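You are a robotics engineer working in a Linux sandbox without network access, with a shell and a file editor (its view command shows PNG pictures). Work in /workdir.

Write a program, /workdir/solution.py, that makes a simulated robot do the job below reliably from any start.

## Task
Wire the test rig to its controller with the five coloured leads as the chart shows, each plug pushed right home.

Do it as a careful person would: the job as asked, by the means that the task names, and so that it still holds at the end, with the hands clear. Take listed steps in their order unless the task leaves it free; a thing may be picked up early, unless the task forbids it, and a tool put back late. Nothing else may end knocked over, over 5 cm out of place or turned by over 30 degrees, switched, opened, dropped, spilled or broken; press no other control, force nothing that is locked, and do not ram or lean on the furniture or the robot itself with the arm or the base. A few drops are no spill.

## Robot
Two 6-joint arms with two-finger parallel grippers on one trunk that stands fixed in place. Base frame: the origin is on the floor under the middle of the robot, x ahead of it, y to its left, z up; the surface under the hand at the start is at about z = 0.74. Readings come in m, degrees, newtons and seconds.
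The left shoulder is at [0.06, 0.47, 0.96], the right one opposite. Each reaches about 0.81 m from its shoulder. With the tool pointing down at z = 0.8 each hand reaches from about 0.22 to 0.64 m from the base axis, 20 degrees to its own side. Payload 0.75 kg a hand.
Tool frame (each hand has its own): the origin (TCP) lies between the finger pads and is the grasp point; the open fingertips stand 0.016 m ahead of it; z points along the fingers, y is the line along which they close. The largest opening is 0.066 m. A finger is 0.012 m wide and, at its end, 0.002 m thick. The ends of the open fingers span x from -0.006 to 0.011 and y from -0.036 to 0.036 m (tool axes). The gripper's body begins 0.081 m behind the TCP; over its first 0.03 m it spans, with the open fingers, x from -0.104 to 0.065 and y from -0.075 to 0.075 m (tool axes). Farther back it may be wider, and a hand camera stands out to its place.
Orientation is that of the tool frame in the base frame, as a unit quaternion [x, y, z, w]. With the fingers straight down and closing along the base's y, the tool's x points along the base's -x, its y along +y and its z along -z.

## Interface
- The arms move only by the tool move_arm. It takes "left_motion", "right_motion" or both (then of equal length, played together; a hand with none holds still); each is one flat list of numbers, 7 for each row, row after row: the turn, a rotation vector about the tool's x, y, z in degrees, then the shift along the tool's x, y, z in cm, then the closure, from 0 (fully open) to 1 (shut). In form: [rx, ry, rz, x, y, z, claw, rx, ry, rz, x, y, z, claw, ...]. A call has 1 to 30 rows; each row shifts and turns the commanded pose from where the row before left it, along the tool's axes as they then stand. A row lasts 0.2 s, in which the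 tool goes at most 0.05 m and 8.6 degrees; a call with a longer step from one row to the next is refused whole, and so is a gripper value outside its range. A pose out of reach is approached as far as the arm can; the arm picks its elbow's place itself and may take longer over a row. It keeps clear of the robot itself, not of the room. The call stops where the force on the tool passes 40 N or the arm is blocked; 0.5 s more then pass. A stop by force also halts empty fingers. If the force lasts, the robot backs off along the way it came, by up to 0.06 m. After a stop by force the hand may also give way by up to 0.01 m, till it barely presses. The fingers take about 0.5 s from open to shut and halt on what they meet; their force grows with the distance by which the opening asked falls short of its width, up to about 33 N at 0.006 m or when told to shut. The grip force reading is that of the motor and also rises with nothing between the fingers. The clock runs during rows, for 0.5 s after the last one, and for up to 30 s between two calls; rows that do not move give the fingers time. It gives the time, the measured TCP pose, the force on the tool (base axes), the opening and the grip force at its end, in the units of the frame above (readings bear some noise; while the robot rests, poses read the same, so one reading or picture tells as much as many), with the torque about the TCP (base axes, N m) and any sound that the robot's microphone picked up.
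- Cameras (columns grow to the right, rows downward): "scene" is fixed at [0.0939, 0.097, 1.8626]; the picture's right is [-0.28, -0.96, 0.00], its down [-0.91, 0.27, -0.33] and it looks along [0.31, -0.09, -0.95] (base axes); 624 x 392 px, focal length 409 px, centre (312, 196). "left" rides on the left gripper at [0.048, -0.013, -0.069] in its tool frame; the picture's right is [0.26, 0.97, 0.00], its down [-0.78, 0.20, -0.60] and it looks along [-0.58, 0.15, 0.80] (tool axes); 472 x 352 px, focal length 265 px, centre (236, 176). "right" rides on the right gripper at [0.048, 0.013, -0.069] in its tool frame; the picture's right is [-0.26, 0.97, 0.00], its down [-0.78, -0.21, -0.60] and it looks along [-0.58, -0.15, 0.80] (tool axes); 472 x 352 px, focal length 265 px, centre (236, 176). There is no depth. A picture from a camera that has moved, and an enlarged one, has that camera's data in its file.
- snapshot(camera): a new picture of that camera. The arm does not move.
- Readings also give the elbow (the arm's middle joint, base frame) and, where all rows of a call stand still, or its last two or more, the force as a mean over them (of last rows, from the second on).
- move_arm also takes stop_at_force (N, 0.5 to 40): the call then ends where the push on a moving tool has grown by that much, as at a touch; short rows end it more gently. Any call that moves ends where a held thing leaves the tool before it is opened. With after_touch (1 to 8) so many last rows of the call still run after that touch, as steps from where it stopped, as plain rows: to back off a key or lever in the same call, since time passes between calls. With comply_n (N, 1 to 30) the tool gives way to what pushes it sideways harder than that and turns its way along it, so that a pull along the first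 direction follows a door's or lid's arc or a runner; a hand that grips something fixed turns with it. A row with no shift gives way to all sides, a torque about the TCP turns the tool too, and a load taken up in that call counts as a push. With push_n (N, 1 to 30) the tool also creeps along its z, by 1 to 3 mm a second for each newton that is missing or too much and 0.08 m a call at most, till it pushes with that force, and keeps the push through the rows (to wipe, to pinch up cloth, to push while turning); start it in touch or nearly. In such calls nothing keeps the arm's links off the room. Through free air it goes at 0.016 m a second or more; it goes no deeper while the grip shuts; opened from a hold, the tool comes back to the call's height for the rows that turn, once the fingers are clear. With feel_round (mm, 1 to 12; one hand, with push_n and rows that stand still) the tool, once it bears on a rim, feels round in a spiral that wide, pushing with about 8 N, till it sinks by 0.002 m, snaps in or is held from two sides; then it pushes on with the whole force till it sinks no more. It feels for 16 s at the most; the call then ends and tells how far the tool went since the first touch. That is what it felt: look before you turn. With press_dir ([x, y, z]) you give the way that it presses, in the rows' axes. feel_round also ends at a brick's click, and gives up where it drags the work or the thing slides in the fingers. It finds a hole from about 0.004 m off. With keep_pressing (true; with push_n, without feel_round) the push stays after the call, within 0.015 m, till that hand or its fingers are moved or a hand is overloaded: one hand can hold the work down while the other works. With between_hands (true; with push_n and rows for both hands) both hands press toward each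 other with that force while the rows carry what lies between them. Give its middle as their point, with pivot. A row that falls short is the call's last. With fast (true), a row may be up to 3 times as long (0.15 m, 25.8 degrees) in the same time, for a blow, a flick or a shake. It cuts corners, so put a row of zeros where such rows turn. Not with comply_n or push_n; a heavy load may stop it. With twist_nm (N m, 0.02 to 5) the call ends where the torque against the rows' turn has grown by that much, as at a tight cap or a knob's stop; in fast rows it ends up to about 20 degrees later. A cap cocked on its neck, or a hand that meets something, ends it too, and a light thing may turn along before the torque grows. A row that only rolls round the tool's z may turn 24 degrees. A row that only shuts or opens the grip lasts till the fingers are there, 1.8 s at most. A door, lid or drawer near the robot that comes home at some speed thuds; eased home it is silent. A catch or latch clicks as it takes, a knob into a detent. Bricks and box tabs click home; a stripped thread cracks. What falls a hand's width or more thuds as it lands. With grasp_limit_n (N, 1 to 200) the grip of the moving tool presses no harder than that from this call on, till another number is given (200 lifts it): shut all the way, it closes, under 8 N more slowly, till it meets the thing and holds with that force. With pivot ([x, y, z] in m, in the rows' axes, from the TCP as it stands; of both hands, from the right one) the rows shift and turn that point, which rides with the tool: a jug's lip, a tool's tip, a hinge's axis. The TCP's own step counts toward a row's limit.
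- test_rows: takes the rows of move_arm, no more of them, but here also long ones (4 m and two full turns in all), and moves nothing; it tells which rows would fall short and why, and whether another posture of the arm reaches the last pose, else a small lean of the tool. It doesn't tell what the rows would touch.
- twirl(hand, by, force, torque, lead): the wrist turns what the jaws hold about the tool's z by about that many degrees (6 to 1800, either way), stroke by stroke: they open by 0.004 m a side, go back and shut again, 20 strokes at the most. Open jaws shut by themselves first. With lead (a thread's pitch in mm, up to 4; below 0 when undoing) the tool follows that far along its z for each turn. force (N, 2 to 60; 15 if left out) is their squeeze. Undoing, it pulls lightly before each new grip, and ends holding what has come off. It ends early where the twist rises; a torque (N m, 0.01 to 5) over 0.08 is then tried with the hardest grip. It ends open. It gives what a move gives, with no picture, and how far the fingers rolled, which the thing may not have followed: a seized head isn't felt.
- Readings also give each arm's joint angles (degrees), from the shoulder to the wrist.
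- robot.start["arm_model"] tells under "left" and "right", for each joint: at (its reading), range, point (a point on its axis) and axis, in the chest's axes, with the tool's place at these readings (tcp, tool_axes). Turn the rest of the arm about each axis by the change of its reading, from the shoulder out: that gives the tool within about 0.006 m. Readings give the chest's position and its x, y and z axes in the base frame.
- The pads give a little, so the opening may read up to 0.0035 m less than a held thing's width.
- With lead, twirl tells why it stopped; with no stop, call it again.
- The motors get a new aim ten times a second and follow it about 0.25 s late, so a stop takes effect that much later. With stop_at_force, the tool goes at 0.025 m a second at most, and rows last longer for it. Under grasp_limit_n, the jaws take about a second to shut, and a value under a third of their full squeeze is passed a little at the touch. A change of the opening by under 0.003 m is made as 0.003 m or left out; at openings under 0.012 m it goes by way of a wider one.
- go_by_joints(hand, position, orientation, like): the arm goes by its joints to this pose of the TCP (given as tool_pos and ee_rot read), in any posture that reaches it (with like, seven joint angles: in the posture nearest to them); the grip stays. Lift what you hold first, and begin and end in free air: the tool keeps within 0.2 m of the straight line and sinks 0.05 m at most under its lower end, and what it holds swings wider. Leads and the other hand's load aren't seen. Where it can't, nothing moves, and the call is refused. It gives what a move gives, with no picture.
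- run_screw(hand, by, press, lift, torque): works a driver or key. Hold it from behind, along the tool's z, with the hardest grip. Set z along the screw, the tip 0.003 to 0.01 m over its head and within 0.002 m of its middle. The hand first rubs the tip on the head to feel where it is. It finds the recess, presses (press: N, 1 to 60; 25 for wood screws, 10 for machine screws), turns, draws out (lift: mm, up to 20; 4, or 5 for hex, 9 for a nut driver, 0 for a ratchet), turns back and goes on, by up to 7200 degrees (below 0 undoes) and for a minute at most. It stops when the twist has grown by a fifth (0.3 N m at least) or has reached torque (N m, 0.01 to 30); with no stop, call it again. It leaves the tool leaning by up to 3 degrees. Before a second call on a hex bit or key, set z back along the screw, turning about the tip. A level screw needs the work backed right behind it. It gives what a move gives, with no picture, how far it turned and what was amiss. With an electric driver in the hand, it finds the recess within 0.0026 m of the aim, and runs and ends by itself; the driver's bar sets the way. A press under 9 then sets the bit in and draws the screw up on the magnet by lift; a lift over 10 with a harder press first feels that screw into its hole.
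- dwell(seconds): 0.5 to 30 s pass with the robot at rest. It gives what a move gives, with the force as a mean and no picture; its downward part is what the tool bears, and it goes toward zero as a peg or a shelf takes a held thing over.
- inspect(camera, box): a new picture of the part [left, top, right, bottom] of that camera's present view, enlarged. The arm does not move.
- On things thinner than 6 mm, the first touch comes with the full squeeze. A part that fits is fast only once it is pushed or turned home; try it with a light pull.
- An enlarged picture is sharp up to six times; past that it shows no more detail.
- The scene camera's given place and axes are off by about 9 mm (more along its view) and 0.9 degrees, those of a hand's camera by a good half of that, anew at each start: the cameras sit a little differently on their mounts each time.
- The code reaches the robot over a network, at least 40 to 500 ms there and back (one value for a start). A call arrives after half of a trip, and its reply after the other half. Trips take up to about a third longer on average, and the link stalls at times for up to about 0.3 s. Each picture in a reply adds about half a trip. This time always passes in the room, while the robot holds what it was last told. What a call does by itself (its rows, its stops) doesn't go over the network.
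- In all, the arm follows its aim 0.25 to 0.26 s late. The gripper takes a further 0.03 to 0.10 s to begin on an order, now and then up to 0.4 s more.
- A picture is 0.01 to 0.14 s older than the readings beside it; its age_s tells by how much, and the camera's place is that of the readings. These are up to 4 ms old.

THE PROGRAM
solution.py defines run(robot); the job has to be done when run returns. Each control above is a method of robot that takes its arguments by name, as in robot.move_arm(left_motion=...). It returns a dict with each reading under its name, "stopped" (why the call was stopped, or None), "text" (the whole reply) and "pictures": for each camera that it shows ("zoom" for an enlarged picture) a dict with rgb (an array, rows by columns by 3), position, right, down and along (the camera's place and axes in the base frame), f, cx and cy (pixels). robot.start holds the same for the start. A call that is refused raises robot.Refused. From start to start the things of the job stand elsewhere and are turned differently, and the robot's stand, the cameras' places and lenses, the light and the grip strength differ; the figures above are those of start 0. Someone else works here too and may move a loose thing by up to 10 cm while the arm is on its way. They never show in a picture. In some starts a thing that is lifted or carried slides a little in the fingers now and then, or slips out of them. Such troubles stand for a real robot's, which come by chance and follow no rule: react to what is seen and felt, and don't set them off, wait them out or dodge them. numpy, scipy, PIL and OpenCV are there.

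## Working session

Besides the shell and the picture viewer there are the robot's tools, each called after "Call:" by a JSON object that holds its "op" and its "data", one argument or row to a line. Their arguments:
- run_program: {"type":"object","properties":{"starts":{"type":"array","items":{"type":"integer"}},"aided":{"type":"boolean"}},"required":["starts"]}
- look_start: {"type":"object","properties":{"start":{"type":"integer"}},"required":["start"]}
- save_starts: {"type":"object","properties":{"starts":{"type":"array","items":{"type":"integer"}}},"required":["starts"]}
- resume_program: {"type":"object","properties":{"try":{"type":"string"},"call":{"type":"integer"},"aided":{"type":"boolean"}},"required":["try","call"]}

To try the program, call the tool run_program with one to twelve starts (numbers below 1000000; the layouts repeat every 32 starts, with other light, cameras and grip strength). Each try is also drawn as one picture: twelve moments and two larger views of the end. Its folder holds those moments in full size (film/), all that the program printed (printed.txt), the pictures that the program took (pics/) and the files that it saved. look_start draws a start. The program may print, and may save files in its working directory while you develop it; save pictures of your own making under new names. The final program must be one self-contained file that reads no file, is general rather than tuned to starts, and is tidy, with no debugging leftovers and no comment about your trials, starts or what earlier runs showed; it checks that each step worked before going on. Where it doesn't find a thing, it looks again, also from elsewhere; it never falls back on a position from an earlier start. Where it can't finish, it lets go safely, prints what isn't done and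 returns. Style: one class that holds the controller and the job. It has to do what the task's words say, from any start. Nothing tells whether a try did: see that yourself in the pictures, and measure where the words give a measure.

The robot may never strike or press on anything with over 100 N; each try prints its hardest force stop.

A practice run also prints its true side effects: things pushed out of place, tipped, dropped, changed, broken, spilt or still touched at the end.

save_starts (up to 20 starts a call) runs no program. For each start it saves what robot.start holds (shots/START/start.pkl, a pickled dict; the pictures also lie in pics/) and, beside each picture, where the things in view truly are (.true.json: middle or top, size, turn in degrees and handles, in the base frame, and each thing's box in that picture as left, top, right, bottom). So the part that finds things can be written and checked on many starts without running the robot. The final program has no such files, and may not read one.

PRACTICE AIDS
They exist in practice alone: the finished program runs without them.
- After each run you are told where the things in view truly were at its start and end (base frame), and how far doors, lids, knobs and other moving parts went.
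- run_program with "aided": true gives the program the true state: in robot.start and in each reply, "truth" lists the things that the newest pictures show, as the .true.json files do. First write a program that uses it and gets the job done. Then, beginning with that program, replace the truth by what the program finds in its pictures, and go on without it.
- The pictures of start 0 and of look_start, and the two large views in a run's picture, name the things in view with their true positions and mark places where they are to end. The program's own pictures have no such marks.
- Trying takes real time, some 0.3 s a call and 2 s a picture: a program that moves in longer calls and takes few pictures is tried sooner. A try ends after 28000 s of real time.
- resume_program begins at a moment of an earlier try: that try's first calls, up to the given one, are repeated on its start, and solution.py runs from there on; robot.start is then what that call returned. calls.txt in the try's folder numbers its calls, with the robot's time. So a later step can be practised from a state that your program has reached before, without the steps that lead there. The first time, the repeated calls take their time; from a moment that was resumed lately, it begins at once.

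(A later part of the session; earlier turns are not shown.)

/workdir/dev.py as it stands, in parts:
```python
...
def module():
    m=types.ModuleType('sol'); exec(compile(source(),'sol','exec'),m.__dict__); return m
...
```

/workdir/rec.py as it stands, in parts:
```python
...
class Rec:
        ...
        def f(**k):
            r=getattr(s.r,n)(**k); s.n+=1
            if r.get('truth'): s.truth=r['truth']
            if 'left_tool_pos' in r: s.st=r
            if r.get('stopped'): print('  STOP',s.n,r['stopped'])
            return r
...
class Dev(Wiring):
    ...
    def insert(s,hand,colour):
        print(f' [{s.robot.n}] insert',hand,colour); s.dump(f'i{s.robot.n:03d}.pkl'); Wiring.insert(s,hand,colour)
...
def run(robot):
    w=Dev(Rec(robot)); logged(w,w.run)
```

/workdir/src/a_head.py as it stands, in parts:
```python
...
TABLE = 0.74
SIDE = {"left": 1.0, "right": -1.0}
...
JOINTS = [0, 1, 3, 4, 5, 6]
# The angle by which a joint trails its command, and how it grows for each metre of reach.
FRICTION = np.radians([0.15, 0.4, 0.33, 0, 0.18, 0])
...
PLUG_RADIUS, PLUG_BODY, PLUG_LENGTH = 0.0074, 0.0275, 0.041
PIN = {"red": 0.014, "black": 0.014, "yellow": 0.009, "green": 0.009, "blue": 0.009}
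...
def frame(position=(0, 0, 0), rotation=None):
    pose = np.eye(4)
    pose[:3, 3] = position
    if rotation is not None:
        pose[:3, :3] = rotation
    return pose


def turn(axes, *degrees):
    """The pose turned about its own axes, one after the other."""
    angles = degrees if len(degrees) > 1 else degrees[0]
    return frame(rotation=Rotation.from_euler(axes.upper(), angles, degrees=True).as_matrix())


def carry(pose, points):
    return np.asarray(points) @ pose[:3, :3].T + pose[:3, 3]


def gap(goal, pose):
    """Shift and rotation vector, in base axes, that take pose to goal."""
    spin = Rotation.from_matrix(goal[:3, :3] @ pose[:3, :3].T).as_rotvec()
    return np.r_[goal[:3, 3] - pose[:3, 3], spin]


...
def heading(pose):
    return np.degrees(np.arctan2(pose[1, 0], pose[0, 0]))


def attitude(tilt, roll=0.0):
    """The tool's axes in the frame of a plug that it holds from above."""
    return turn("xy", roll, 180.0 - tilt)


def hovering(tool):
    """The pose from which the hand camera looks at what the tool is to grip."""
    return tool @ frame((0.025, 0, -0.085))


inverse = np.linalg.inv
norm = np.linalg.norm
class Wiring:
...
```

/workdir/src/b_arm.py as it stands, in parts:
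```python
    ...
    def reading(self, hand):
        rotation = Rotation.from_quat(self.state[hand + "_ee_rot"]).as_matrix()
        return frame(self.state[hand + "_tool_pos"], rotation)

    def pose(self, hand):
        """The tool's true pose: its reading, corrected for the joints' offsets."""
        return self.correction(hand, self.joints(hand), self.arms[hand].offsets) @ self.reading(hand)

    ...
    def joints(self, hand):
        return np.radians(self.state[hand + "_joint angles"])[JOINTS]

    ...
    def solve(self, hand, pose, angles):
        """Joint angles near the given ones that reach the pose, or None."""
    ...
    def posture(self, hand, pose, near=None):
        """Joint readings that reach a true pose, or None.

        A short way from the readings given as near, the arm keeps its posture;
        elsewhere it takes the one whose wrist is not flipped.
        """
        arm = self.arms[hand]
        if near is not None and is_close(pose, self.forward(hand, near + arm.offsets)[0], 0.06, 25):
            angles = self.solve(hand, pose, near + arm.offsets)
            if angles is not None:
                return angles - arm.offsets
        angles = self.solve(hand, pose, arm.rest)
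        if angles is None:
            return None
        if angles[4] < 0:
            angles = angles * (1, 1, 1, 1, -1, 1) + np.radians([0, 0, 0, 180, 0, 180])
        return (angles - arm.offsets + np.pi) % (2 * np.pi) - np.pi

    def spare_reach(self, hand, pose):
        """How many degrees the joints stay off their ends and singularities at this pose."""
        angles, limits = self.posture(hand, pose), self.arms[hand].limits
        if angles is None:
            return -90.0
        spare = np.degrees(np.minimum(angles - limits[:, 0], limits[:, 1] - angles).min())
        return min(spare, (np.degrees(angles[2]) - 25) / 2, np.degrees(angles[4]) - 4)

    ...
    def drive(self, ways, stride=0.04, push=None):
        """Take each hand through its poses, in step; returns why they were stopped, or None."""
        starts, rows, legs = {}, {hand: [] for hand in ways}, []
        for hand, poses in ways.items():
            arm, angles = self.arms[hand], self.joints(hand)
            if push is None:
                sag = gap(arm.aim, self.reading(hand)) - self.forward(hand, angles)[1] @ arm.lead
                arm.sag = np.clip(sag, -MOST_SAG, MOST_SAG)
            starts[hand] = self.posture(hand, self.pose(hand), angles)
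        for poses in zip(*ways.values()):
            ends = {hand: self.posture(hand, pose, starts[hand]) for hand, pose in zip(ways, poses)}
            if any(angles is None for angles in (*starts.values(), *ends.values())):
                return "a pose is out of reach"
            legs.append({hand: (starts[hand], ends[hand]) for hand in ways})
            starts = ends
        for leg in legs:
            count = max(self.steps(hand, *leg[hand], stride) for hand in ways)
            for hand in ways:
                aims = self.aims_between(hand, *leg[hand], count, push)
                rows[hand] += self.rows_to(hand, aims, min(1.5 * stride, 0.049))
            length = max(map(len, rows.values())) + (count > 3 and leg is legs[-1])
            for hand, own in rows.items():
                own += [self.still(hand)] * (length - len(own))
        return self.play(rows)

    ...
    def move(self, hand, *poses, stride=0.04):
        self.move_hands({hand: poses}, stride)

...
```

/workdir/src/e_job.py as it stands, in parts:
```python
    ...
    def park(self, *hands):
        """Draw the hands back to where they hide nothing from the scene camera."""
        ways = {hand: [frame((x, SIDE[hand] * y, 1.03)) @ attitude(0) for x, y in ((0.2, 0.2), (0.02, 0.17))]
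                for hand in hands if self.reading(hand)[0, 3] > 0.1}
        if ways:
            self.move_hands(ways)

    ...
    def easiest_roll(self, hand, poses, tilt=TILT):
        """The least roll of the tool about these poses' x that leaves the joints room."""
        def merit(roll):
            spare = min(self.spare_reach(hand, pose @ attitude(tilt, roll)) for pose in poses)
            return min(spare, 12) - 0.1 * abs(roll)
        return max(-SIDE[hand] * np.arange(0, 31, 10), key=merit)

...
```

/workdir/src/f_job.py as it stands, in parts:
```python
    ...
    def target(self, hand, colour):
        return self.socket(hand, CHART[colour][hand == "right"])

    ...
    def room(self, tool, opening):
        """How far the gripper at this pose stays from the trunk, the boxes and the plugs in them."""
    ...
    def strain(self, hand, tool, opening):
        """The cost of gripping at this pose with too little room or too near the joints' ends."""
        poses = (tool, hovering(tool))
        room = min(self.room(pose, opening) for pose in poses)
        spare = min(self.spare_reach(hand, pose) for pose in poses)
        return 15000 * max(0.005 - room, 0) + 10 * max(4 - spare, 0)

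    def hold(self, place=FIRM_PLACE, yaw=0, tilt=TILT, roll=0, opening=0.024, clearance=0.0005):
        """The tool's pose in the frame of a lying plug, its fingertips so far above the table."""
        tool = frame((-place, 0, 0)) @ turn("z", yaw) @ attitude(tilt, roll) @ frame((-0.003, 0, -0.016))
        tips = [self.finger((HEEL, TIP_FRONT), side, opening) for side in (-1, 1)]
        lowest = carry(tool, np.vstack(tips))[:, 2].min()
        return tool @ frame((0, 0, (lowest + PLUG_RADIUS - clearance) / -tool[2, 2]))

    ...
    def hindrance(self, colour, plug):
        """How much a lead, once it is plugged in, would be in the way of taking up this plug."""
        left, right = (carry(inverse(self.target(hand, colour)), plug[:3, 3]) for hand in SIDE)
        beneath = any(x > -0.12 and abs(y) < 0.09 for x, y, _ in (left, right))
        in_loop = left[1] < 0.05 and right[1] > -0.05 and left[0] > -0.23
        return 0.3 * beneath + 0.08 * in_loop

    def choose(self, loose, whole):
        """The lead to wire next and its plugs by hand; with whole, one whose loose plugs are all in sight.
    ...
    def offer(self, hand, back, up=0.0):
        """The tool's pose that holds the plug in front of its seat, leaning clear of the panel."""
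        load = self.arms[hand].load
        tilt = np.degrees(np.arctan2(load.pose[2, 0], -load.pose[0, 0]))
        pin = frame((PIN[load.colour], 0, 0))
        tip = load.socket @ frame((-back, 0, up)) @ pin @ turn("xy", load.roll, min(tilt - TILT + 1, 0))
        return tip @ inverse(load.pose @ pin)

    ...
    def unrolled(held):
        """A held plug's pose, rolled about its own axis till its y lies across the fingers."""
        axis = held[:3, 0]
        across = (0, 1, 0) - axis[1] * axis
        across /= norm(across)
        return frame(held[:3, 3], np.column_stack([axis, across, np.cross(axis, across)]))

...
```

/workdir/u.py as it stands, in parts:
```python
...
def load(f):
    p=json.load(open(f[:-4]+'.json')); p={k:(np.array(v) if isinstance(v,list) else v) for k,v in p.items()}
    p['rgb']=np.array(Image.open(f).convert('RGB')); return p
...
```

```bash
cd /workdir; cat > mock.py <<'E'
import dev,pickle,json,sys,time,numpy as np
M=dev.module(); globals().update({k:v for k,v in vars(M).items() if not k.startswith('__')})
lay=pickle.load(open('lay.pkl','rb'))
class R:
    class Refused(Exception): pass
    def __init__(s,start): s.start=start; s.t=0; s.calls=0
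    def move_arm(s,**k):
        w=s.w; st=dict(w.state); st['stopped']=None; s.calls+=1
        assert len({len(v) for v in k.values()})==1
        for key,v in k.items():
            h=key[:-7]; rows=np.reshape(v,(-1,7)); assert len(rows)<=30
            for r in rows:
                assert norm(r[:3])<=8.6 and norm(r[3:6])<=5,r
                s.cmd[h]=s.cmd[h]@frame(r[3:6]/100,Rotation.from_rotvec(np.radians(r[:3])).as_matrix())
                q=w.solve(h,s.cmd[h],s.q[h])
                if q is None: s.bad.append((h,s.tag,'unreach')); continue
                dq=np.degrees(np.abs(q-s.q[h]).max()); s.q[h]=q; L=w.arms[h].limits
                sp=np.degrees(np.minimum(q-L[:,0],L[:,1]-q).min()); rm=w.room(s.cmd[h],.026)
                if dq>16: s.bad.append((h,s.tag,'jump',round(dq)))
                if sp<1: s.bad.append((h,s.tag,'limit',np.degrees(q).round().tolist()))
                if np.degrees(q[4])<2: s.bad.append((h,s.tag,'wrist',round(np.degrees(q[4]))))
                if rm<.002 and s.tag not in('insert',): s.bad.append((h,s.tag,'room',round(rm*1000,1),s.cmd[h][:3,3].round(3).tolist()))
            st[h+'_tool_pos']=s.cmd[h][:3,3]; st[h+'_ee_rot']=Rotation.from_matrix(s.cmd[h][:3,:3]).as_quat()
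            st[h+'_joint angles']=np.degrees(np.insert(s.q[h],2,0)); st[h+'_opening']=max(.066*(1-r[6]),.0146)
        s.t+=.2*len(rows)+.8
        return st
class W(Wiring):
    def note(s,tag,*a):
        if tag=='plan' and not a[2]: s.info.append((a[0][0],s.col,a[1][1:4],a[3]))
        if tag=='spot': s.info.append(('spot',a[1][:2,3].round(2).tolist(),a[2]))
    def look(s,*a): return None
    def sight(s,hand,colour,guess,within): return guess
    def fit_held(s,hand,view): return s.arms[hand].load.pose
    def fit_socket(s,view,socket,*a): return socket
    def stands_out(s,hand,colour):
        socket=s.target(hand,colour)
        for back, up, tilt in ((0.035, 0.095, 8), (0.06, 0.075, 15)):
            stand = socket @ frame((-back, 0, up)); roll = s.easiest_roll(hand, [stand], tilt)
            s.move(hand, stand @ frame((0, up * np.tan(np.radians(-roll)), 0)) @ attitude(tilt, roll))
        return 0.
    def scan(s,closely=False): return {c:[] if ('left',c) in s.plugged else v for c,v in s.loose.items()}
    def elbow_room(s,*a): return .1
    def prepare(s): s.park(*SIDE)
    def connect(s,c,p): s.col=c; s.order.append(c[:3]); Wiring.connect(s,c,p)
    def press(s,hand,home,*a): s.move(hand,home); return 0.
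for n in ('hover','line_up','lay','bring','insert','check','withdraw','unpark','let_go'):
    def mk(n,f):
        def g(s,*a):
            old=s.robot.tag; s.robot.tag=n
            try: return f(s,*a)
            finally: s.robot.tag=old
        return g
    setattr(W,n,mk(n,getattr(W,n)))
def make(k):
    st=pickle.load(open(f'shots/{k}/start.pkl','rb')); r=R(st); w=W(r); r.w=w; r.tag=''; r.bad=[]; w.info=[]; w.order=[]
    r.cmd={h:w.reading(h) for h in SIDE}; r.q={h:w.joints(h) for h in SIDE}
    T=json.load(open(f'shots/{k}/pics/000_scene.true.json'))['things']
    x,y=lay[k]; x=.495 if abs(x-.495)<.01 else .545
    w.boxes['right'].pose=frame((x,y-.176,TABLE)); w.boxes['left'].pose=frame((x,y-.176+.425,TABLE)); w.loose={}
    for c in PIN:
        P=sorted([np.array(t['centre']) for t in T if t['name']==c+' plug'],key=lambda p:-p[1])
        if len(P)!=2: print('missing',k,c); continue
        d=P[0]-P[1]; a=np.degrees(np.arctan2(d[1],d[0]))
        w.loose[c]=[frame((*p[:2],TABLE+PLUG_RADIUS))@turn('z',a+b)@frame((.014,0,0)) for p,b in zip(P,(0,180))]
    return r,w
if __name__=='__main__':
  for k in map(int,sys.argv[1:]):
    r,w=make(k); t0=time.time(); w.run(); seen=set(); B=[]
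    for b in r.bad:
        if b[:3] not in seen: seen.add(b[:3]); B.append(b)
    print(k,round(w.boxes['right'].pose[0,3],3),round(w.boxes['right'].pose[1,3],2),'t',round(r.t),'calls',r.calls,'cpu',round(time.time()-t0),' '.join(w.order),w.info,'\n    BAD' if B else '',*B)
E
(python3 mock.py 0 1 2 3 4 5 6 7 > /tmp/a.txt 2>&1 & python3 mock.py 8 9 10 11 12 13 14 15 > /tmp/b.txt 2>&1; wait); cat /tmp/a.txt /tmp/b.txt | cut -c1-700
```

```text
left hand, blue lead: the plug has slid too far in the fingers
left hand, blue lead: the plug has slid too far in the fingers
left hand, blue lead: the plug has slid too far in the fingers
right hand, red lead: the plug has slid too far in the fingers
left hand, blue lead: the plug has slid too far in the fingers
left hand, yellow lead: the plug has slid too far in the fingers
left hand, yellow lead: the plug has slid too far in the fingers
left hand, yellow lead: the plug has slid too far in the fingers
left hand, blue lead: the plug has slid too far in the fingers
left hand, yellow lead: the plug has slid too far in the fingers
0 0.545 -0.17 t 555 calls 304 cpu 5 blu blu blu red gre blu yel yel yel blu yel [('spot', [0.46, 0.25], 83), ('spot', [0.46, 0.25], 83), ('spot', [0.46, 0.25], 83), ('spot', [0.38, -0.06], -60), ('spot', [0.46, 0.25], 83), ('spot', [0.45, 0.24], 90), ('spot', [0.45, 0.24], 90), ('spot', [0.45, 0.24], 90), ('spot', [0.46, 0.25], 83), ('spot', [0.45, 0.24], 90)] 
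    BAD ('left', 'line_up', 'room', np.float64(-0.0), [0.485, 0.241, 0.756]) ('left', '', 'room', np.float64(1.4), [0.482, 0.244, 0.745])
left hand, blue lead: the plug has slid too far in the fingers
left hand, blue lead: the plug has slid too far in the fingers
left hand, blue lead: the plug has slid too far in the fingers
right hand, yellow lead: the plug has slid too far in the fingers
left hand, blue lead: the plug has slid too far in the fingers
left hand, blue lead: the plug has slid too far in the fingers
left hand, blue lead: the plug has slid too far in the fingers
left hand, blue lead: the plug has slid too far in the fingers
left hand, blue lead: the plug has slid too far in the fingers
left hand, blue lead: the plug has slid too far in the fingers
1 0.545 -0.17 t 773 calls 406 cpu 9 blu blu gre blu yel red blu bla blu blu blu blu blu [('r', 'blue', (0, 10, 8), 31.0), ('spot', [0.46, -0.39], -85), ('spot', [0.43, 0.28], 95), ('spot', [0.43, 0.28], 95), ('spot', [0.43, 0.28], 95), ('r', 'yellow', (0, 25.0, 40), np.float64(114.9)), ('r', 'yellow', (180, 25.0, -40), 129.5), ('spot', [0.46, -0.31], -89), ('spot', [0.45, -0.22], -89), ('spot', [0.43, 0.28], 95), ('spot', [0.43, 0.28], 95), ('spot', [0.43, 0.28], 95), ('spot', [0.43, 0.28], 95), ('spot', [0.43, 0.28], 95), ('spot', [0.43, 0.28], 95)] 
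    BAD ('left', 'bring', 'room', np.float64(1.6), [0.516, 0.317, 0.785])
left hand, blue lead: the plug has slid too far in the fingers
left hand, blue lead: the plug has slid too far in the fingers
left hand, blue lead: the plug has slid too far in the fingers
left hand, blue lead: the plug has slid too far in the fingers
left hand, blue lead: the plug has slid too far in the fingers
left hand, blue lead: the plug has slid too far in the fingers
left hand, blue lead: the plug has slid too far in the fingers
left hand, blue lead: the plug has slid too far in the fingers
left hand, blue lead: the plug has slid too far in the fingers
left hand, blue lead: the plug has slid too far in the fingers
2 0.495 -0.27 t 695 calls 400 cpu 6 yel blu blu blu gre red bla blu blu blu blu blu blu blu [('spot', [0.36, 0.16], 79), ('spot', [0.36, 0.16], 79), ('spot', [0.36, 0.16], 79), ('l', 'black', (0, 10, 24), 47.0), ('spot', [0.28, 0.26], 89), ('r', 'black', (0, 10, -24), 47.0), ('spot', [0.28, -0.38], -91), ('spot', [0.36, 0.16], 79), ('spot', [0.36, 0.16], 79), ('spot', [0.36, 0.16], 79), ('spot', [0.36, 0.16], 79), ('spot', [0.36, 0.16], 79), ('spot', [0.36, 0.16], 79), ('spot', [0.36, 0.16], 79)] 
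left hand, blue lead: the plug has slid too far in the fingers
left hand, blue lead: the plug has slid too far in the fingers
left hand, blue lead: the plug has slid too far in the fingers
right hand, yellow lead: the plug has slid too far in the fingers
left hand, blue lead: the plug has slid too far in the fingers
left hand, blue lead: the plug has slid too far in the fingers
left hand, blue lead: the plug has slid too far in the fingers
left hand, blue lead: the plug has slid too far in the fingers
left hand, blue lead: the plug has slid too far in the fingers
left hand, blue lead: the plug has slid too far in the fingers
3 0.545 -0.17 t 653 calls 361 cpu 5 blu blu blu yel gre blu red bla blu blu blu blu blu [('spot', [0.44, 0.3], 94), ('spot', [0.44, 0.3], 94), ('spot', [0.44, 0.3], 94), ('spot', [0.44, -0.22], -97), ('spot', [0.44, 0.3], 94), ('spot', [0.44, 0.3], 94), ('spot', [0.44, 0.3], 94), ('spot', [0.44, 0.3], 94), ('spot', [0.44, 0.3], 94), ('spot', [0.44, 0.3], 94)] 
4 0.495 -0.17 t 345 calls 228 cpu 3 blu yel red gre bla [('r', 'blue', (0, 10, 24), 47.0), ('spot', [0.41, -0.27], -60)] 
right hand, red lead: the plug has slid too far in the fingers
left hand, yellow lead: the plug has slid too far in the fingers
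left hand, yellow lead: the plug has slid too far in the fingers
left hand, yellow lead: the plug has slid too far in the fingers
left hand, yellow lead: the plug has slid too far in the fingers
left hand, yellow lead: the plug has slid too far in the fingers
left hand, yellow lead: the plug has slid too far in the fingers
left hand, yellow lead: the plug has slid too far in the fingers
left hand, yellow lead: the plug has slid too far in the fingers
left hand, yellow lead: the plug has slid too far in the fingers
5 0.545 -0.17 t 693 calls 375 cpu 6 red yel yel blu gre yel yel bla yel yel yel yel yel [('r', 'red', (0, 10, 32), np.float64(59.2)), ('spot', [0.44, -0.21], -60), ('spot', [0.46, -0.08], 0), ('spot', [0.45, 0.24], 93), ('spot', [0.45, 0.24], 93), ('spot', [0.44, 0.24], 93), ('spot', [0.44, 0.24], 93), ('spot', [0.44, 0.24], 93), ('spot', [0.44, 0.24], 93), ('spot', [0.44, 0.24], 93), ('spot', [0.44, 0.24], 93), ('spot', [0.44, 0.24], 93)] 
    BAD ('right', 'lay', 'limit', [47.0, 28.0, 112.0, -59.0, 33.0, -174.0]) ('right', 'let_go', 'limit', [44.0, 26.0, 122.0, -83.0, 18.0, -175.0]) ('right', 'hover', 'limit', [46.0, 20.0, 125.0, -73.0, 20.0, -179.0]) ('right', 'bring', 'room', np.float64(1.8), [0.493, -0.31, 0.784])
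right hand, blue lead: the plug has slid too far in the fingers
6 0.545 -0.17 t 336 calls 213 cpu 3 blu yel gre red bla [('spot', [0.43, -0.21], -96)] 
    BAD ('left', 'line_up', 'room', np.float64(1.7), [0.499, 0.459, 0.759]) ('left', 'bring', 'room', np.float64(1.5), [0.513, 0.45, 0.784])
right hand, green lead: the plug has slid too far in the fingers
left hand, blue lead: the plug has slid too far in the fingers
left hand, blue lead: the plug has slid too far in the fingers
left hand, blue lead: the plug has slid too far in the fingers
left hand, blue lead: the plug has slid too far in the fingers
right hand, yellow lead: the plug has slid too far in the fingers
left hand, blue lead: the plug has slid too far in the fingers
left hand, blue lead: the plug has slid too far in the fingers
left hand, blue lead: the plug has slid too far in the fingers
left hand, blue lead: the plug has slid too far in the fingers
7 0.545 -0.12 t 720 calls 427 cpu 7 gre blu blu blu blu yel red bla blu blu blu blu [('spot', [0.46, -0.17], -60), ('l', 'blue', (0, 10, -24), 47.0), ('spot', [0.46, 0.3], 72), ('spot', [0.46, 0.3], 72), ('l', 'blue', (0, 10, -24), 47.0), ('spot', [0.46, 0.3], 72), ('spot', [0.46, 0.3], 72), ('l', 'blue', (0, 10, -24), 47.0), ('spot', [0.46, 0.3], 72), ('spot', [0.46, 0.3], 72), ('l', 'blue', (0, 10, -24), 47.0), ('spot', [0.46, 0.3], 72), ('spot', [0.46, 0.3], 72), ('spot', [0.43, -0.18], -93), ('l', 'blue', (0, 10, -16), np.float64(49.2)), ('spot', [0.46, 0.3], 72), ('spot', [0.46, 0.3], 72), ('l', 'blue', (0, 10, -16), np.float64(49.2)), ('spot', [0.46, 0.3], 72), ('spot', [0.46, 0.3], 72
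    BAD ('left', 'lay', 'room', np.float64(0.2), [0.526, 0.302, 0.791]) ('left', 'line_up', 'room', np.float64(-6.5), [0.508, 0.296, 0.809])
right hand, blue lead: the plug has slid too far in the fingers
left hand, yellow lead: the plug has slid too far in the fingers
right hand, yellow lead: the plug has slid too far in the fingers
left hand, yellow lead: the plug has slid too far in the fingers
right hand, yellow lead: the plug has slid too far in the fingers
left hand, yellow lead: the plug has slid too far in the fingers
right hand, yellow lead: the plug has slid too far in the fingers
left hand, yellow lead: the plug has slid too far in the fingers
right hand, yellow lead: the plug has slid too far in the fingers
left hand, yellow lead: the plug has slid too far in the fingers
right hand, yellow lead: the plug has slid too far in the fingers
8 0.545 -0.17 t 893 calls 476 cpu 11 blu yel gre red bla yel yel yel yel [('spot', [0.41, -0.25], -95), ('r', 'yellow', (0, 10, 40), 71.0), ('spot', [0.46, -0.37], -87), ('spot', [0.46, 0.24], 93), ('spot', [0.46, -0.37], -87), ('l', 'yellow', (0, 10, -16), 39.0), ('spot', [0.46, 0.26], 93), ('r', 'yellow', (0, 10, 40), 71.0), ('spot', [0.46, -0.37], -87), ('spot', [0.44, 0.25], 93), ('spot', [0.45, -0.37], -87), ('l', 'yellow', (0, 10, -16), 39.0), ('spot', [0.46, 0.26], 93), ('r', 'yellow', (0, 10, 40), 71.0), ('spot', [0.46, -0.37], -87), ('spot', [0.44, 0.25], 93), ('spot', [0.45, -0.37], -87), ('l', 'yellow', (0, 10, -16), 39.0), ('spot', [0.46, 0.26], 93), ('r', 'yellow', (0, 10, 40), 
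    BAD ('left', 'line_up', 'room', np.float64(-6.7), [0.503, 0.266, 0.745]) ('left', '', 'room', np.float64(-6.7), [0.503, 0.266, 0.745]) ('right', 'line_up', 'room', np.float64(0.7), [0.454, -0.355, 0.756])
left hand, blue lead: the plug has slid too far in the fingers
right hand, green lead: the plug has slid too far in the fingers
left hand, blue lead: the plug has slid too far in the fingers
left hand, blue lead: the plug has slid too far in the fingers
right hand, yellow lead: the plug has slid too far in the fingers
right hand, red lead: the plug has slid too far in the fingers
left hand, blue lead: the plug has slid too far in the fingers
left hand, blue lead: the plug has slid too far in the fingers
left hand, blue lead: the plug has slid too far in the fingers
left hand, blue lead: the plug has slid too far in the fingers
9 0.545 -0.17 t 684 calls 362 cpu 9 blu gre blu blu yel bla red blu blu blu blu [('spot', [0.43, 0.3], 93), ('spot', [0.44, -0.2], -87), ('spot', [0.43, 0.3], 93), ('spot', [0.43, 0.3], 93), ('r', 'yellow', (0, 10, 40), 63.0), ('spot', [0.46, -0.26], -88), ('spot', [0.45, -0.23], -88), ('r', 'red', (0, 10, 32), np.float64(106.7)), ('r', 'red', (0, 10, 32), np.float64(127.2)), ('spot', [0.46, -0.16], -60), ('spot', [0.46, -0.08], 0), ('spot', [0.43, 0.3], 93), ('spot', [0.43, 0.3], 93), ('spot', [0.43, 0.3], 93), ('spot', [0.43, 0.3], 93)] 
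    BAD ('right', 'line_up', 'room', np.float64(-0.9), [0.454, -0.238, 0.755]) ('right', '', 'room', np.float64(1.3), [0.451, -0.242, 0.745]) ('left', 'line_up', 'room', np.float64(1.7), [0.492, 0.486, 0.759]) ('right', 'lay', 'room', np.float64(-2.8), [0.519, -0.181, 0.778]) ('right', 'lay', 'limit', [50.0, 33.0, 103.0, -51.0, 41.0, -175.0])
right hand, blue lead: the plug has slid too far in the fingers
right hand, yellow lead: the plug has slid too far in the fingers
10 0.545 -0.17 t 344 calls 213 cpu 3 blu yel gre red bla [('spot', [0.43, -0.24], -92), ('r', 'yellow', (0, 10, 24), 47.0), ('spot', [0.46, -0.29], -89), ('spot', [0.46, -0.22], -89)] 
missing 11 green
11 0.545 -0.09 t 267 calls 167 cpu 2 blu yel bla red [] 
right hand, blue lead: the plug has slid too far in the fingers
left hand, red lead: the plug has slid too far in the fingers
left hand, red lead: the plug has slid too far in the fingers
left hand, red lead: the plug has slid too far in the fingers
left hand, yellow lead: the plug has slid too far in the fingers
right hand, yellow lead: the plug has slid too far in the fingers
left hand, red lead: the plug has slid too far in the fingers
left hand, red lead: the plug has slid too far in the fingers
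left hand, yellow lead: the plug has slid too far in the fingers
right hand, yellow lead: the plug has slid too far in the fingers
12 0.495 -0.17 t 743 calls 405 cpu 7 blu red red red gre yel red red bla yel [('spot', [0.39, -0.27], -92), ('spot', [0.41, 0.28], 89), ('spot', [0.41, 0.28], 89), ('spot', [0.41, 0.28], 89), ('r', 'yellow', (0, 10, 40), 71.0), ('spot', [0.41, -0.33], -83), ('spot', [0.39, 0.25], 97), ('spot', [0.41, -0.33], -83), ('l', 'red', (0, 10, 0), 23.0), ('spot', [0.41, 0.26], 89), ('spot', [0.41, 0.26], 89), ('l', 'red', (0, 10, 0), 23.0), ('spot', [0.41, 0.26], 89), ('spot', [0.41, 0.26], 89), ('l', 'black', (0, 10, 24), 47.0), ('spot', [0.28, 0.32], 90), ('r', 'black', (0, 10, -24), 47.0), ('spot', [0.28, -0.32], -90), ('r', 'yellow', (0, 10, 40), 71.0), ('spot', [0.41, -0.33], -83), ('spot', [0.3
    BAD ('left', 'line_up', 'room', np.float64(0.9), [0.44, 0.264, 0.757]) ('left', '', 'room', np.float64(-9.7), [0.438, 0.268, 0.748]) ('right', 'line_up', 'room', np.float64(-0.5), [0.427, -0.395, 0.802])
left hand, yellow lead: the plug has slid too far in the fingers
left hand, yellow lead: the plug has slid too far in the fingers
left hand, yellow lead: the plug has slid too far in the fingers
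left hand, yellow lead: the plug has slid too far in the fingers
left hand, yellow lead: the plug has slid too far in the fingers
left hand, yellow lead: the plug has slid too far in the fingers
left hand, yellow lead: the plug has slid too far in the fingers
left hand, yellow lead: the plug has slid too far in the fingers
left hand, yellow lead: the plug has slid too far in the fingers
left hand, yellow lead: the plug has slid too far in the fingers
13 0.495 -0.17 t 687 calls 385 cpu 5 blu yel yel gre yel red yel bla yel yel yel yel yel yel [('spot', [0.41, 0.24], 92), ('spot', [0.41, 0.24], 92), ('spot', [0.4, 0.24], 92), ('spot', [0.4, 0.24], 92), ('spot', [0.4, 0.24], 92), ('spot', [0.4, 0.24], 92), ('spot', [0.4, 0.24], 92), ('spot', [0.4, 0.24], 92), ('spot', [0.4, 0.24], 92), ('spot', [0.4, 0.24], 92)] 
left hand, yellow lead: the plug has slid too far in the fingers
left hand, yellow lead: the plug has slid too far in the fingers
right hand, red lead: the plug has slid too far in the fingers
left hand, yellow lead: the plug has slid too far in the fingers
left hand, yellow lead: the plug has slid too far in the fingers
left hand, yellow lead: the plug has slid too far in the fingers
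left hand, yellow lead: the plug has slid too far in the fingers
left hand, yellow lead: the plug has slid too far in the fingers
left hand, yellow lead: the plug has slid too far in the fingers
left hand, yellow lead: the plug has slid too far in the fingers
14 0.495 -0.28 t 688 calls 380 cpu 7 yel yel gre blu red yel yel bla yel yel yel yel yel [('spot', [0.41, 0.14], 60), ('spot', [0.41, 0.14], 60), ('r', 'red', (0, 25.0, 40), np.float64(74.2)), ('spot', [0.41, -0.27], -86), ('spot', [0.41, -0.18], -86), ('spot', [0.41, 0.14], 60), ('spot', [0.41, 0.14], 60), ('spot', [0.41, 0.14], 60), ('spot', [0.41, 0.14], 60), ('spot', [0.41, 0.14], 60), ('spot', [0.41, 0.14], 60), ('spot', [0.41, 0.14], 60)] 
    BAD ('left', 'line_up', 'room', np.float64(-3.8), [0.454, 0.178, 0.745]) ('left', '', 'room', np.float64(-3.8), [0.454, 0.178, 0.745]) ('right', 'hover', 'limit', [56.0, 18.0, 106.0, -52.0, 65.0, 178.0]) ('right', 'line_up', 'room', np.float64(1.7), [0.45, -0.275, 0.761])
left hand, yellow lead: the plug has slid too far in the fingers
left hand, yellow lead: the plug has slid too far in the fingers
left hand, yellow lead: the plug has slid too far in the fingers
left hand, yellow lead: the plug has slid too far in the fingers
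left hand, yellow lead: the plug has slid too far in the fingers
left hand, yellow lead: the plug has slid too far in the fingers
left hand, yellow lead: the plug has slid too far in the fingers
left hand, yellow lead: the plug has slid too far in the fingers
left hand, yellow lead: the plug has slid too far in the fingers
left hand, yellow lead: the plug has slid too far in the fingers
15 0.495 -0.22 t 663 calls 372 cpu 5 red blu yel yel yel gre yel bla yel yel yel yel yel yel [('spot', [0.4, 0.19], 84), ('spot', [0.4, 0.19], 84), ('spot', [0.4, 0.19], 84), ('spot', [0.4, 0.19], 84), ('spot', [0.4, 0.19], 84), ('spot', [0.4, 0.19], 84), ('spot', [0.4, 0.19], 84), ('spot', [0.4, 0.19], 84), ('spot', [0.4, 0.19], 84), ('spot', [0.4, 0.19], 84)] 
```

```bash
cd /workdir; cat > k12.py <<'E'
from mock import *
np.set_printoptions(precision=4,suppress=True)
r,w=make(0)
for h in SIDE:
  for c in PIN:
    s=w.target(h,c); roll=w.easiest_roll(h,[s@frame((-b,0,.008)) for b in (.005,.06)]); out=[]
    for g in (0,8,16):
        w.arms[h].load=SimpleNamespace(colour=c,pose=w.unrolled(inverse(w.hold(roll=g))),socket=s,roll=roll)
        out.append((round(1000*w.room(w.offer(h,0),.015),1),round(1000*w.room(w.offer(h,0.05),.015),1)))
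    print(h,c,roll,out,gap(w.arms[h].load.pose,inverse(w.hold())))
E
python3 k12.py 2>&1 | sed 's/np.float64//g'
```

```text
left red -20.0 [((6.4), (56.4)), ((7.3), (57.3)), ((8.1), (58.1))] [0.     0.     0.0041 0.     0.     0.    ]
left black -0.0 [((6.4), (56.4)), ((7.3), (57.3)), ((8.1), (58.1))] [0.     0.     0.0041 0.     0.     0.    ]
left yellow -0.0 [((6.4), (56.4)), ((7.3), (57.3)), ((8.1), (58.1))] [0.     0.     0.0041 0.     0.     0.    ]
left green -0.0 [((6.4), (56.4)), ((7.3), (57.3)), ((8.1), (58.1))] [0.     0.     0.0041 0.     0.     0.    ]
left blue -0.0 [((6.4), (56.4)), ((7.3), (57.3)), ((8.1), (58.1))] [0.     0.     0.0041 0.     0.     0.    ]
right red 10.0 [((10.0), (60.0)), ((10.9), (60.9)), ((11.7), (61.7))] [0.     0.     0.0041 0.     0.     0.    ]
right black 0.0 [((10.0), (60.0)), ((10.9), (60.9)), ((11.7), (61.7))] [0.     0.     0.0041 0.     0.     0.    ]
right yellow 0.0 [((10.0), (60.0)), ((10.9), (60.9)), ((11.7), (61.7))] [0.     0.     0.0041 0.     0.     0.    ]
right green 0.0 [((10.0), (60.0)), ((10.9), (60.9)), ((11.7), (61.7))] [0.     0.     0.0041 0.     0.     0.    ]
right blue 0.0 [((10.0), (60.0)), ((10.9), (60.9)), ((11.7), (61.7))] [0.     0.     0.0041 0.     0.     0.    ]
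```

```bash
cd /workdir; cat > k12.py <<'E'
from mock import *
np.set_printoptions(precision=4,suppress=True)
r,w=make(0)
def note(tag,*a):
    if tag in('plan','inhand'): print(tag,*a)
w.note=note
w.park(*SIDE); w.connect(*w.choose(w.scan(),True))
E
python3 k12.py 2>&1 | sed 's/np.float64//g' | head -20
```

```text
plan left (0.016, 0, 25.0, -8, 0.024, 0.0005) True 8.0 0.006516426821843016
plan right (0.016, 0, 25.0, 0, 0.024, 0.0005) True 0.0 0.05817305682015966
inhand [[-0.8989  0.0019 -0.4381 -0.0149]
 [ 0.0021  1.      0.     -0.0076]
 [ 0.4381 -0.0009 -0.8989  0.0059]
 [ 0.      0.      0.      1.    ]] 26.0 -0.0 0.0062024883219950686
left hand, blue lead: the plug has slid too far in the fingers
inhand [[-0.9064  0.     -0.4225 -0.0115]
 [ 0.      1.     -0.      0.0001]
 [ 0.4225 -0.     -0.9064  0.0189]
 [ 0.      0.      0.      1.    ]] 25.0 0.0 0.009996121370143163
```

```bash
cd /workdir; sed -i 's/^lay=pickle/M.FRICTION*=0; M.FRICTION_PER_REACH*=0\nlay=pickle/' mock.py; (python3 mock.py $(seq 0 15) > /tmp/a.txt 2>&1 & python3 mock.py $(seq 16 31) > /tmp/b.txt 2>&1; wait); cat /tmp/a.txt /tmp/b.txt | sed "s/np.float64//g; s/[()',]//g; s/ calls [0-9]* cpu [0-9]*//; s/\.0 / /g" | cut -c1-330 | head -70
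```

```text
0 0.545 -0.17 t 313 blu gre yel red bla [] 
1 0.545 -0.17 t 384 blu yel gre red bla [r blue 0 10 8 31 spot [0.46 -0.39] -85 r yellow 0 10 40 63 spot [0.46 -0.31] -89 r green 0 25 24 51.5 spot [0.46 -0.25] -86] 
    BAD right lay room 1.5 [0.484 -0.231 0.775]
2 0.495 -0.27 t 340 yel blu bla red gre [l black 0 10 24 47 spot [0.28 0.26] 89 r black 0 10 -24 47 spot [0.28 -0.38] -91] 
3 0.545 -0.17 t 314 blu yel gre red bla [] 
4 0.495 -0.17 t 324 blu yel red gre bla [r blue 0 10 24 47 spot [0.41 -0.27] -60] 
5 0.545 -0.17 t 358 red yel blu bla gre [r red 0 10 32 59.2 spot [0.44 -0.21] -60] 
    BAD right lay limit [46 30 112 -59 32 -174.0] right let_go limit [44 27 122 -83 17 -175.0] right hover limit [46 21 125 -73 19 -178.0]
6 0.545 -0.17 t 314 blu yel gre red bla [] 
7 0.545 -0.12 t 340 gre blu yel red bla [l blue 0 10 -24 47 spot [0.46 0.3] 72 r red 0 10 0 23 spot [0.46 -0.35] -80] 
8 0.545 -0.17 t 356 blu yel gre red bla [r yellow 0 10 40 71 spot [0.46 -0.37] -87] 
9 0.545 -0.17 t 427 blu bla red yel gre [r red 0 10 32 106.7 r red 0 10 32 127.2 spot [0.46 -0.16] -60 l yellow 0 10 -8 39 spot [0.46 0.37] 92 r yellow 0 10 40 63 spot [0.46 -0.26] -88] 
    BAD right line_up room 0.8 [0.491 -0.169 0.803] right  room 0.8 [0.517 -0.185 0.762] right lay room -1.8 [0.517 -0.182 0.775] right lay limit [50 35 103 -51 40 -175.0]
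10 0.545 -0.17 t 326 blu yel gre red bla [r yellow 0 10 24 47 spot [0.46 -0.31] -89] 
missing 11 green
11 0.545 -0.09 t 262 blu yel bla red [] 
12 0.495 -0.17 t 379 blu red yel gre bla [r yellow 0 10 40 63 spot [0.41 -0.33] -83 l black 0 10 24 47 spot [0.28 0.32] 90 r black 0 10 -24 47 spot [0.28 -0.32] -90] 
    BAD right line_up room -1.7 [0.429 -0.394 0.803]
13 0.495 -0.17 t 310 blu yel red gre bla [] 
14 0.495 -0.28 t 357 yel gre red blu bla [r red 0 10 40 63 spot [0.41 -0.27] -86] 
    BAD right hover limit [50 6 121 -54 45 177.0]
15 0.495 -0.22 t 311 red blu yel gre bla [] 
16 0.495 -0.22 t 379 gre red blu yel bla [r red 0 10 40 63 spot [0.41 -0.24] -83 l black 0 10 24 47 spot [0.28 0.32] 89 r black 0 10 -32 55 spot [0.28 -0.32] -91] 
    BAD right hover limit [53 8 118 -54 46 176.0]
17 0.545 -0.17 t 340 blu red yel bla gre [l yellow 0 10 -24 47 spot [0.46 0.36] 89 r yellow 0 10 24 47 spot [0.46 -0.29] -91] 
    BAD right line_up room -2.1 [0.49 -0.391 0.803]
18 0.545 -0.17 t 312 blu yel gre red bla [] 
19 0.495 -0.27 t 326 yel blu gre red bla [l red 0 10 24 47 spot [0.28 0.15] 96] 
20 0.545 -0.17 t 313 blu yel gre red bla [] 
21 0.495 -0.22 t 347 blu yel red gre bla [r blue 0 10 8 31 spot [0.41 -0.45] -82 l black 0 10 24 47 spot [0.28 0.23] 90 r black 0 10 -16 39 spot [0.28 -0.41] -90] 
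22 0.495 -0.17 t 324 blu red yel bla gre [l green 0 10 24 47 spot [0.28 0.35] 94] 
23 0.545 -0.18 t 313 blu yel red bla gre [] 
24 0.495 -0.12 t 385 blu red yel gre bla [l yellow 0 10 -16 61.1 spot [0.41 0.46] 89 r yellow 0 10 40 63 spot [0.4 -0.16] -91 r black 0 10 -24 47 spot [0.28 -0.16] -91] 
    BAD left line_up room 1.9 [0.451 0.448 0.808] left  room 1.7 [0.465 0.465 0.76] left lay room 0.2 [0.465 0.461 0.775] right hover limit [60 21 99 -48 59 179.0]
25 0.495 -0.22 t 322 blu yel gre red bla [r yellow 0 10 24 47 spot [0.41 -0.28] -60] 
    BAD right lay limit [39 20 129 -54 28 177.0]
26 0.545 -0.17 t 327 blu yel gre red bla [r yellow 0 10 24 47 spot [0.46 -0.26] -90] 
27 0.545 -0.12 t 341 blu yel red bla gre [r yellow 0 10 32 55 spot [0.46 -0.16] -60 r red 0 10 24 47 spot [0.46 -0.32] -80] 
    BAD right lay limit [48 36 101 -51 38 177.0]
28 0.495 -0.22 t 336 yel red blu gre bla [r red 0 10 24 47 spot [0.41 -0.23] -81 r black 0 10 -24 47 spot [0.28 -0.33] -91] 
29 0.545 -0.17 t 325 blu red yel gre bla [r yellow 0 10 0 23 spot [0.46 -0.4] -89] 
30 0.495 -0.22 t 339 blu yel gre red bla [l black 0 10 24 47 spot [0.28 0.3] 89 r black 0 10 -24 47 spot [0.28 -0.34] -91] 
31 0.495 -0.22 t 321 blu yel gre red bla [r black 0 10 -24 47 spot [0.28 -0.35] -92] 
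```

```bash
cd /workdir; python3 - <<'E'
b=open('src/b_arm.py').read()
b=b.replace('''        return (angles - arm.offsets + np.pi) % (2 * np.pi) - np.pi
''','''        return (angles - arm.offsets - WINDOWS) % (2 * np.pi) + WINDOWS
''')
b=b.replace('''            legs.append({hand: (starts[hand], ends[hand]) for hand in ways})
''','''            ends = {hand: np.clip(ends[hand], *(self.arms[hand].limits + (0.04, -0.04)).T) for hand in ways}
            legs.append({hand: (starts[hand], ends[hand]) for hand in ways})
''')
open('src/b_arm.py','w').write(b)
a=open('src/a_head.py').read()
a=a.replace('''# The angle by which a joint trails''','''# Where the full turn begins within which each joint's angle is counted; the wrist never goes the long way round.
WINDOWS = np.radians([-180, -180, -180, -180, -180, -125])
# The angle by which a joint trails''')
open('src/a_head.py','w').write(a)
f=open('src/f_job.py').read()
f=f.replace('''        poses = (tool, hovering(tool))
        room = min(self.room(pose, opening) for pose in poses)
        spare = min(self.spare_reach(hand, pose) for pose in poses)
''','''        room = min(self.room(pose, opening + back / 3)
                   for back, pose in ((0, tool), (0.02, tool @ frame((0, 0, -0.02))), (0.04, tool @ frame((0, 0, -0.04))),
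                                      (0.06, tool @ frame((0.012, 0, -0.06))), (0.08, hovering(tool))))
        spare = min(self.spare_reach(hand, pose) for pose in (tool, hovering(tool)))
''')
f=f.replace('''        room = min(self.room(pose, opening + back / 3)
                   for back, pose in ((0, tool), (0.02, tool @ frame((0, 0, -0.02))), (0.04, tool @ frame((0, 0, -0.04))),
                                      (0.06, tool @ frame((0.012, 0, -0.06))), (0.08, hovering(tool))))
''','''        room = min(self.room(tool @ frame((max(back - 0.035, 0) / 2, 0, -back)), opening + max(back - 0.016, 0) / 2)
                   for back in (0, 0.016, 0.035, 0.06, 0.085))
''')
f=f.replace('''        left, right = (carry(inverse(self.target(hand, colour)), plug[:3, 3]) for hand in SIDE)
        beneath = any(x > -0.12 and abs(y) < 0.09 for x, y, _ in (left, right))
        in_loop = left[1] < 0.05 and right[1] > -0.05 and left[0] > -0.23
        return 0.3 * beneath + 0.08 * in_loop
''','''        sockets = [self.target(hand, colour) for hand in SIDE]
        tails = carry(inverse(plug), [carry(socket, (-0.04, 0, 0)) for socket in sockets])
        beneath = sum(15 * max(0.09 - abs(y), 0) for x, y, _ in tails if -0.14 < x < 0.04)
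        left, right = (carry(inverse(socket), plug[:3, 3]) for socket in sockets)
        return beneath + 0.08 * (left[1] < 0.05 and right[1] > -0.05 and left[0] > -0.23)
''')
open('src/f_job.py','w').write(f)
E
(python3 mock.py $(seq 0 15) > /tmp/a.txt 2>&1 & python3 mock.py $(seq 16 31) > /tmp/b.txt 2>&1; wait); cat /tmp/a.txt /tmp/b.txt | sed "s/np.float64//g; s/[()',]//g; s/ calls [0-9]*//; s/\.0 / /g; s/spot \[[^]]*\]//g" | grep -v '\[\] $' | cut -c1-230 | head -70
```

```text
1 0.545 -0.17 t 366 cpu 5 red blu yel gre bla [r blue 0 10 8 31  -85 r yellow 180 25 -40 121.5  -89 r green 0 25 24 51.5  -86] 
    BAD right lay room 1.5 [0.484 -0.231 0.775]
2 0.495 -0.27 t 340 cpu 4 yel blu bla red gre [l black 0 10 24 47  89 r black 0 10 -24 47  -91] 
4 0.495 -0.17 t 324 cpu 3 blu yel red gre bla [r blue 0 10 24 47  -60] 
5 0.545 -0.17 t 328 cpu 4 red blu yel bla gre [r red 0 10 32 59.2  -60] 
7 0.545 -0.12 t 337 cpu 5 red blu gre yel bla [r green 0 10 16 66 r green 0 25 32 67.5  -60] 
    BAD right lay room 1.9 [0.475 -0.14 0.775]
8 0.545 -0.17 t 334 cpu 4 blu yel gre red bla [r yellow 180 25 0 81.5  -87] 
9 0.545 -0.17 t 347 cpu 7 red yel blu gre bla [r red 0 10 32 77.7  -60 r yellow 0 25 32 103.5  -60] 
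10 0.545 -0.17 t 326 cpu 3 yel blu gre red bla [r yellow 0 10 24 47  -89] 
missing 11 green
12 0.495 -0.17 t 351 cpu 5 blu red yel gre bla [r yellow 0 10 24 107  -60 l black 0 10 24 47  90 r black 0 10 -24 47  -90] 
    BAD right line_up room 1 [0.459 -0.336 0.761] right  room 1 [0.459 -0.336 0.761]
14 0.495 -0.28 t 347 cpu 7 yel gre blu red bla [r red 180 10 -40 162.1 r red 0 10 24 162.7  -60] 
    BAD right line_up room 0.3 [0.458 -0.269 0.767] right  room -2.2 [0.46 -0.27 0.761]
16 0.495 -0.22 t 349 cpu 4 red blu yel gre bla [r red 0 25 24 76.9  -60 l black 0 10 24 47  89 r black 0 10 -32 55  -91] 
17 0.545 -0.17 t 341 cpu 3 red yel blu bla gre [l yellow 0 10 -24 47  89 r yellow 0 10 24 47  -91] 
19 0.495 -0.27 t 326 cpu 3 yel blu gre red bla [l red 0 10 24 47  96] 
21 0.495 -0.22 t 347 cpu 3 yel blu red gre bla [r blue 0 10 8 31.7  -82 l black 0 10 24 47  90 r black 0 10 -16 39  -90] 
22 0.495 -0.17 t 324 cpu 3 blu red yel bla gre [l green 0 10 24 47  94] 
24 0.495 -0.12 t 407 cpu 6 blu gre yel red bla [l yellow 0 10 -24 47  60 r yellow 180 10 -32 109  -91 l red 0 25 -16 51.5  83 r black 0 10 -24 47  -91] 
    BAD left lay wrist 1 left let_go wrist 2
25 0.495 -0.22 t 322 cpu 3 yel blu gre red bla [r yellow 0 10 24 47  -60] 
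26 0.545 -0.17 t 327 cpu 3 yel blu gre red bla [r yellow 0 10 24 47  -90] 
27 0.545 -0.12 t 341 cpu 4 red bla blu yel gre [r red 0 10 24 47  -80 r yellow 0 10 32 55  -60] 
28 0.495 -0.22 t 336 cpu 3 yel red blu gre bla [r red 0 10 24 47  -81 r black 0 10 -24 47  -91] 
29 0.545 -0.17 t 325 cpu 3 blu red yel gre bla [r yellow 0 10 0 26.5  -89] 
30 0.495 -0.22 t 339 cpu 3 blu yel gre red bla [l black 0 10 24 47  89 r black 0 10 -24 47  -91] 
31 0.495 -0.22 t 321 cpu 3 blu yel gre red bla [r black 0 10 -24 47  -92] 
```

```bash
cd /workdir; cat > k12.py <<'E'
from mock import *
np.set_printoptions(precision=4,suppress=True)
for k,c in ((1,'yellow'),(8,'yellow'),(9,'yellow'),(9,'red'),(12,'yellow'),(14,'red'),(16,'red'),(24,'yellow'),(5,'red')):
    r,w=make(k); p=w.loose[c][1]; res=[]
    for yaw in (0,10,20,-10,180,170,190):
      for tilt in (25,10,0,-10):
        for roll in np.arange(0,49,8)*(1 if abs(yaw)<90 else -1):
            t=p@w.hold(.016,yaw,tilt,roll,.021,0); s=w.strain('right',t,.021)
            res.append((round(s+abs(roll)*.5+.3*min(abs(yaw),abs(180-yaw))),round(s),yaw,tilt,int(roll),t))
    res.sort(key=lambda x:x[:5]); print(k,c,round(1000*(w.boxes['right'].pose[0,3]-p[0,3])),round(p[1,3],2),round(heading(p)),[x[1:5] for x in res[:4]],np.degrees(w.posture('right',res[0][5])).round())
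E
python3 k12.py 2>&1 | sed 's/np.float64//g'
```

```text
1 yellow 26 -0.33 -89 [(0, 180, -10, -32), (0, 180, 0, -32), (0, 170, 0, -32), (0, 190, -10, -32)] [ 30.  36. 108. -65.  27.  -1.]
8 yellow 0 -0.39 -87 [(0, 180, 25, 0), (0, 170, 25, 0), (0, 190, 25, 0), (0, 180, 25, -8)] [   1.   45.   84.   30.   56. -110.]
9 yellow 32 -0.28 -88 [(0, 10, 25, 24), (0, 180, -10, -32), (0, 180, 0, -32), (0, 20, 25, 24)] [ 38.  42.  94. -49.  46. 157.]
9 red 18 -0.19 -88 [(0, 10, 10, 32), (0, 10, 25, 32), (0, 170, 10, -32), (0, 190, -10, -32)] [ 41.  43.  92. -50.  31. 162.]
12 yellow 28 -0.35 -83 [(0, 170, 25, -8), (0, 10, 25, 24), (0, 180, -10, -32), (0, 180, 0, -32)] [   8.   31.  114.   49.   31. -123.]
14 red 27 -0.29 -86 [(0, 180, -10, -32), (0, 180, 0, -32), (0, 20, 25, 24), (0, 170, -10, -32)] [ 38.  33. 116. -71.  27.  10.]
16 red 31 -0.26 -83 [(0, 10, 25, 24), (0, 180, -10, -32), (0, 180, 0, -32), (0, 20, 25, 24)] [ 44.  37. 105. -54.  42. 164.]
24 yellow 34 -0.2 -91 [(0, 10, 25, 24), (0, 180, -10, -32), (0, 180, 0, -32), (0, 180, 10, -32)] [ 50.  45.  87. -43.  56. 163.]
5 red 29 -0.23 -82 [(0, 10, 25, 24), (0, 0, 0, 32), (0, 180, -10, -32), (0, 180, 0, -32)] [ 42.  44.  90. -48.  46. 153.]
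```

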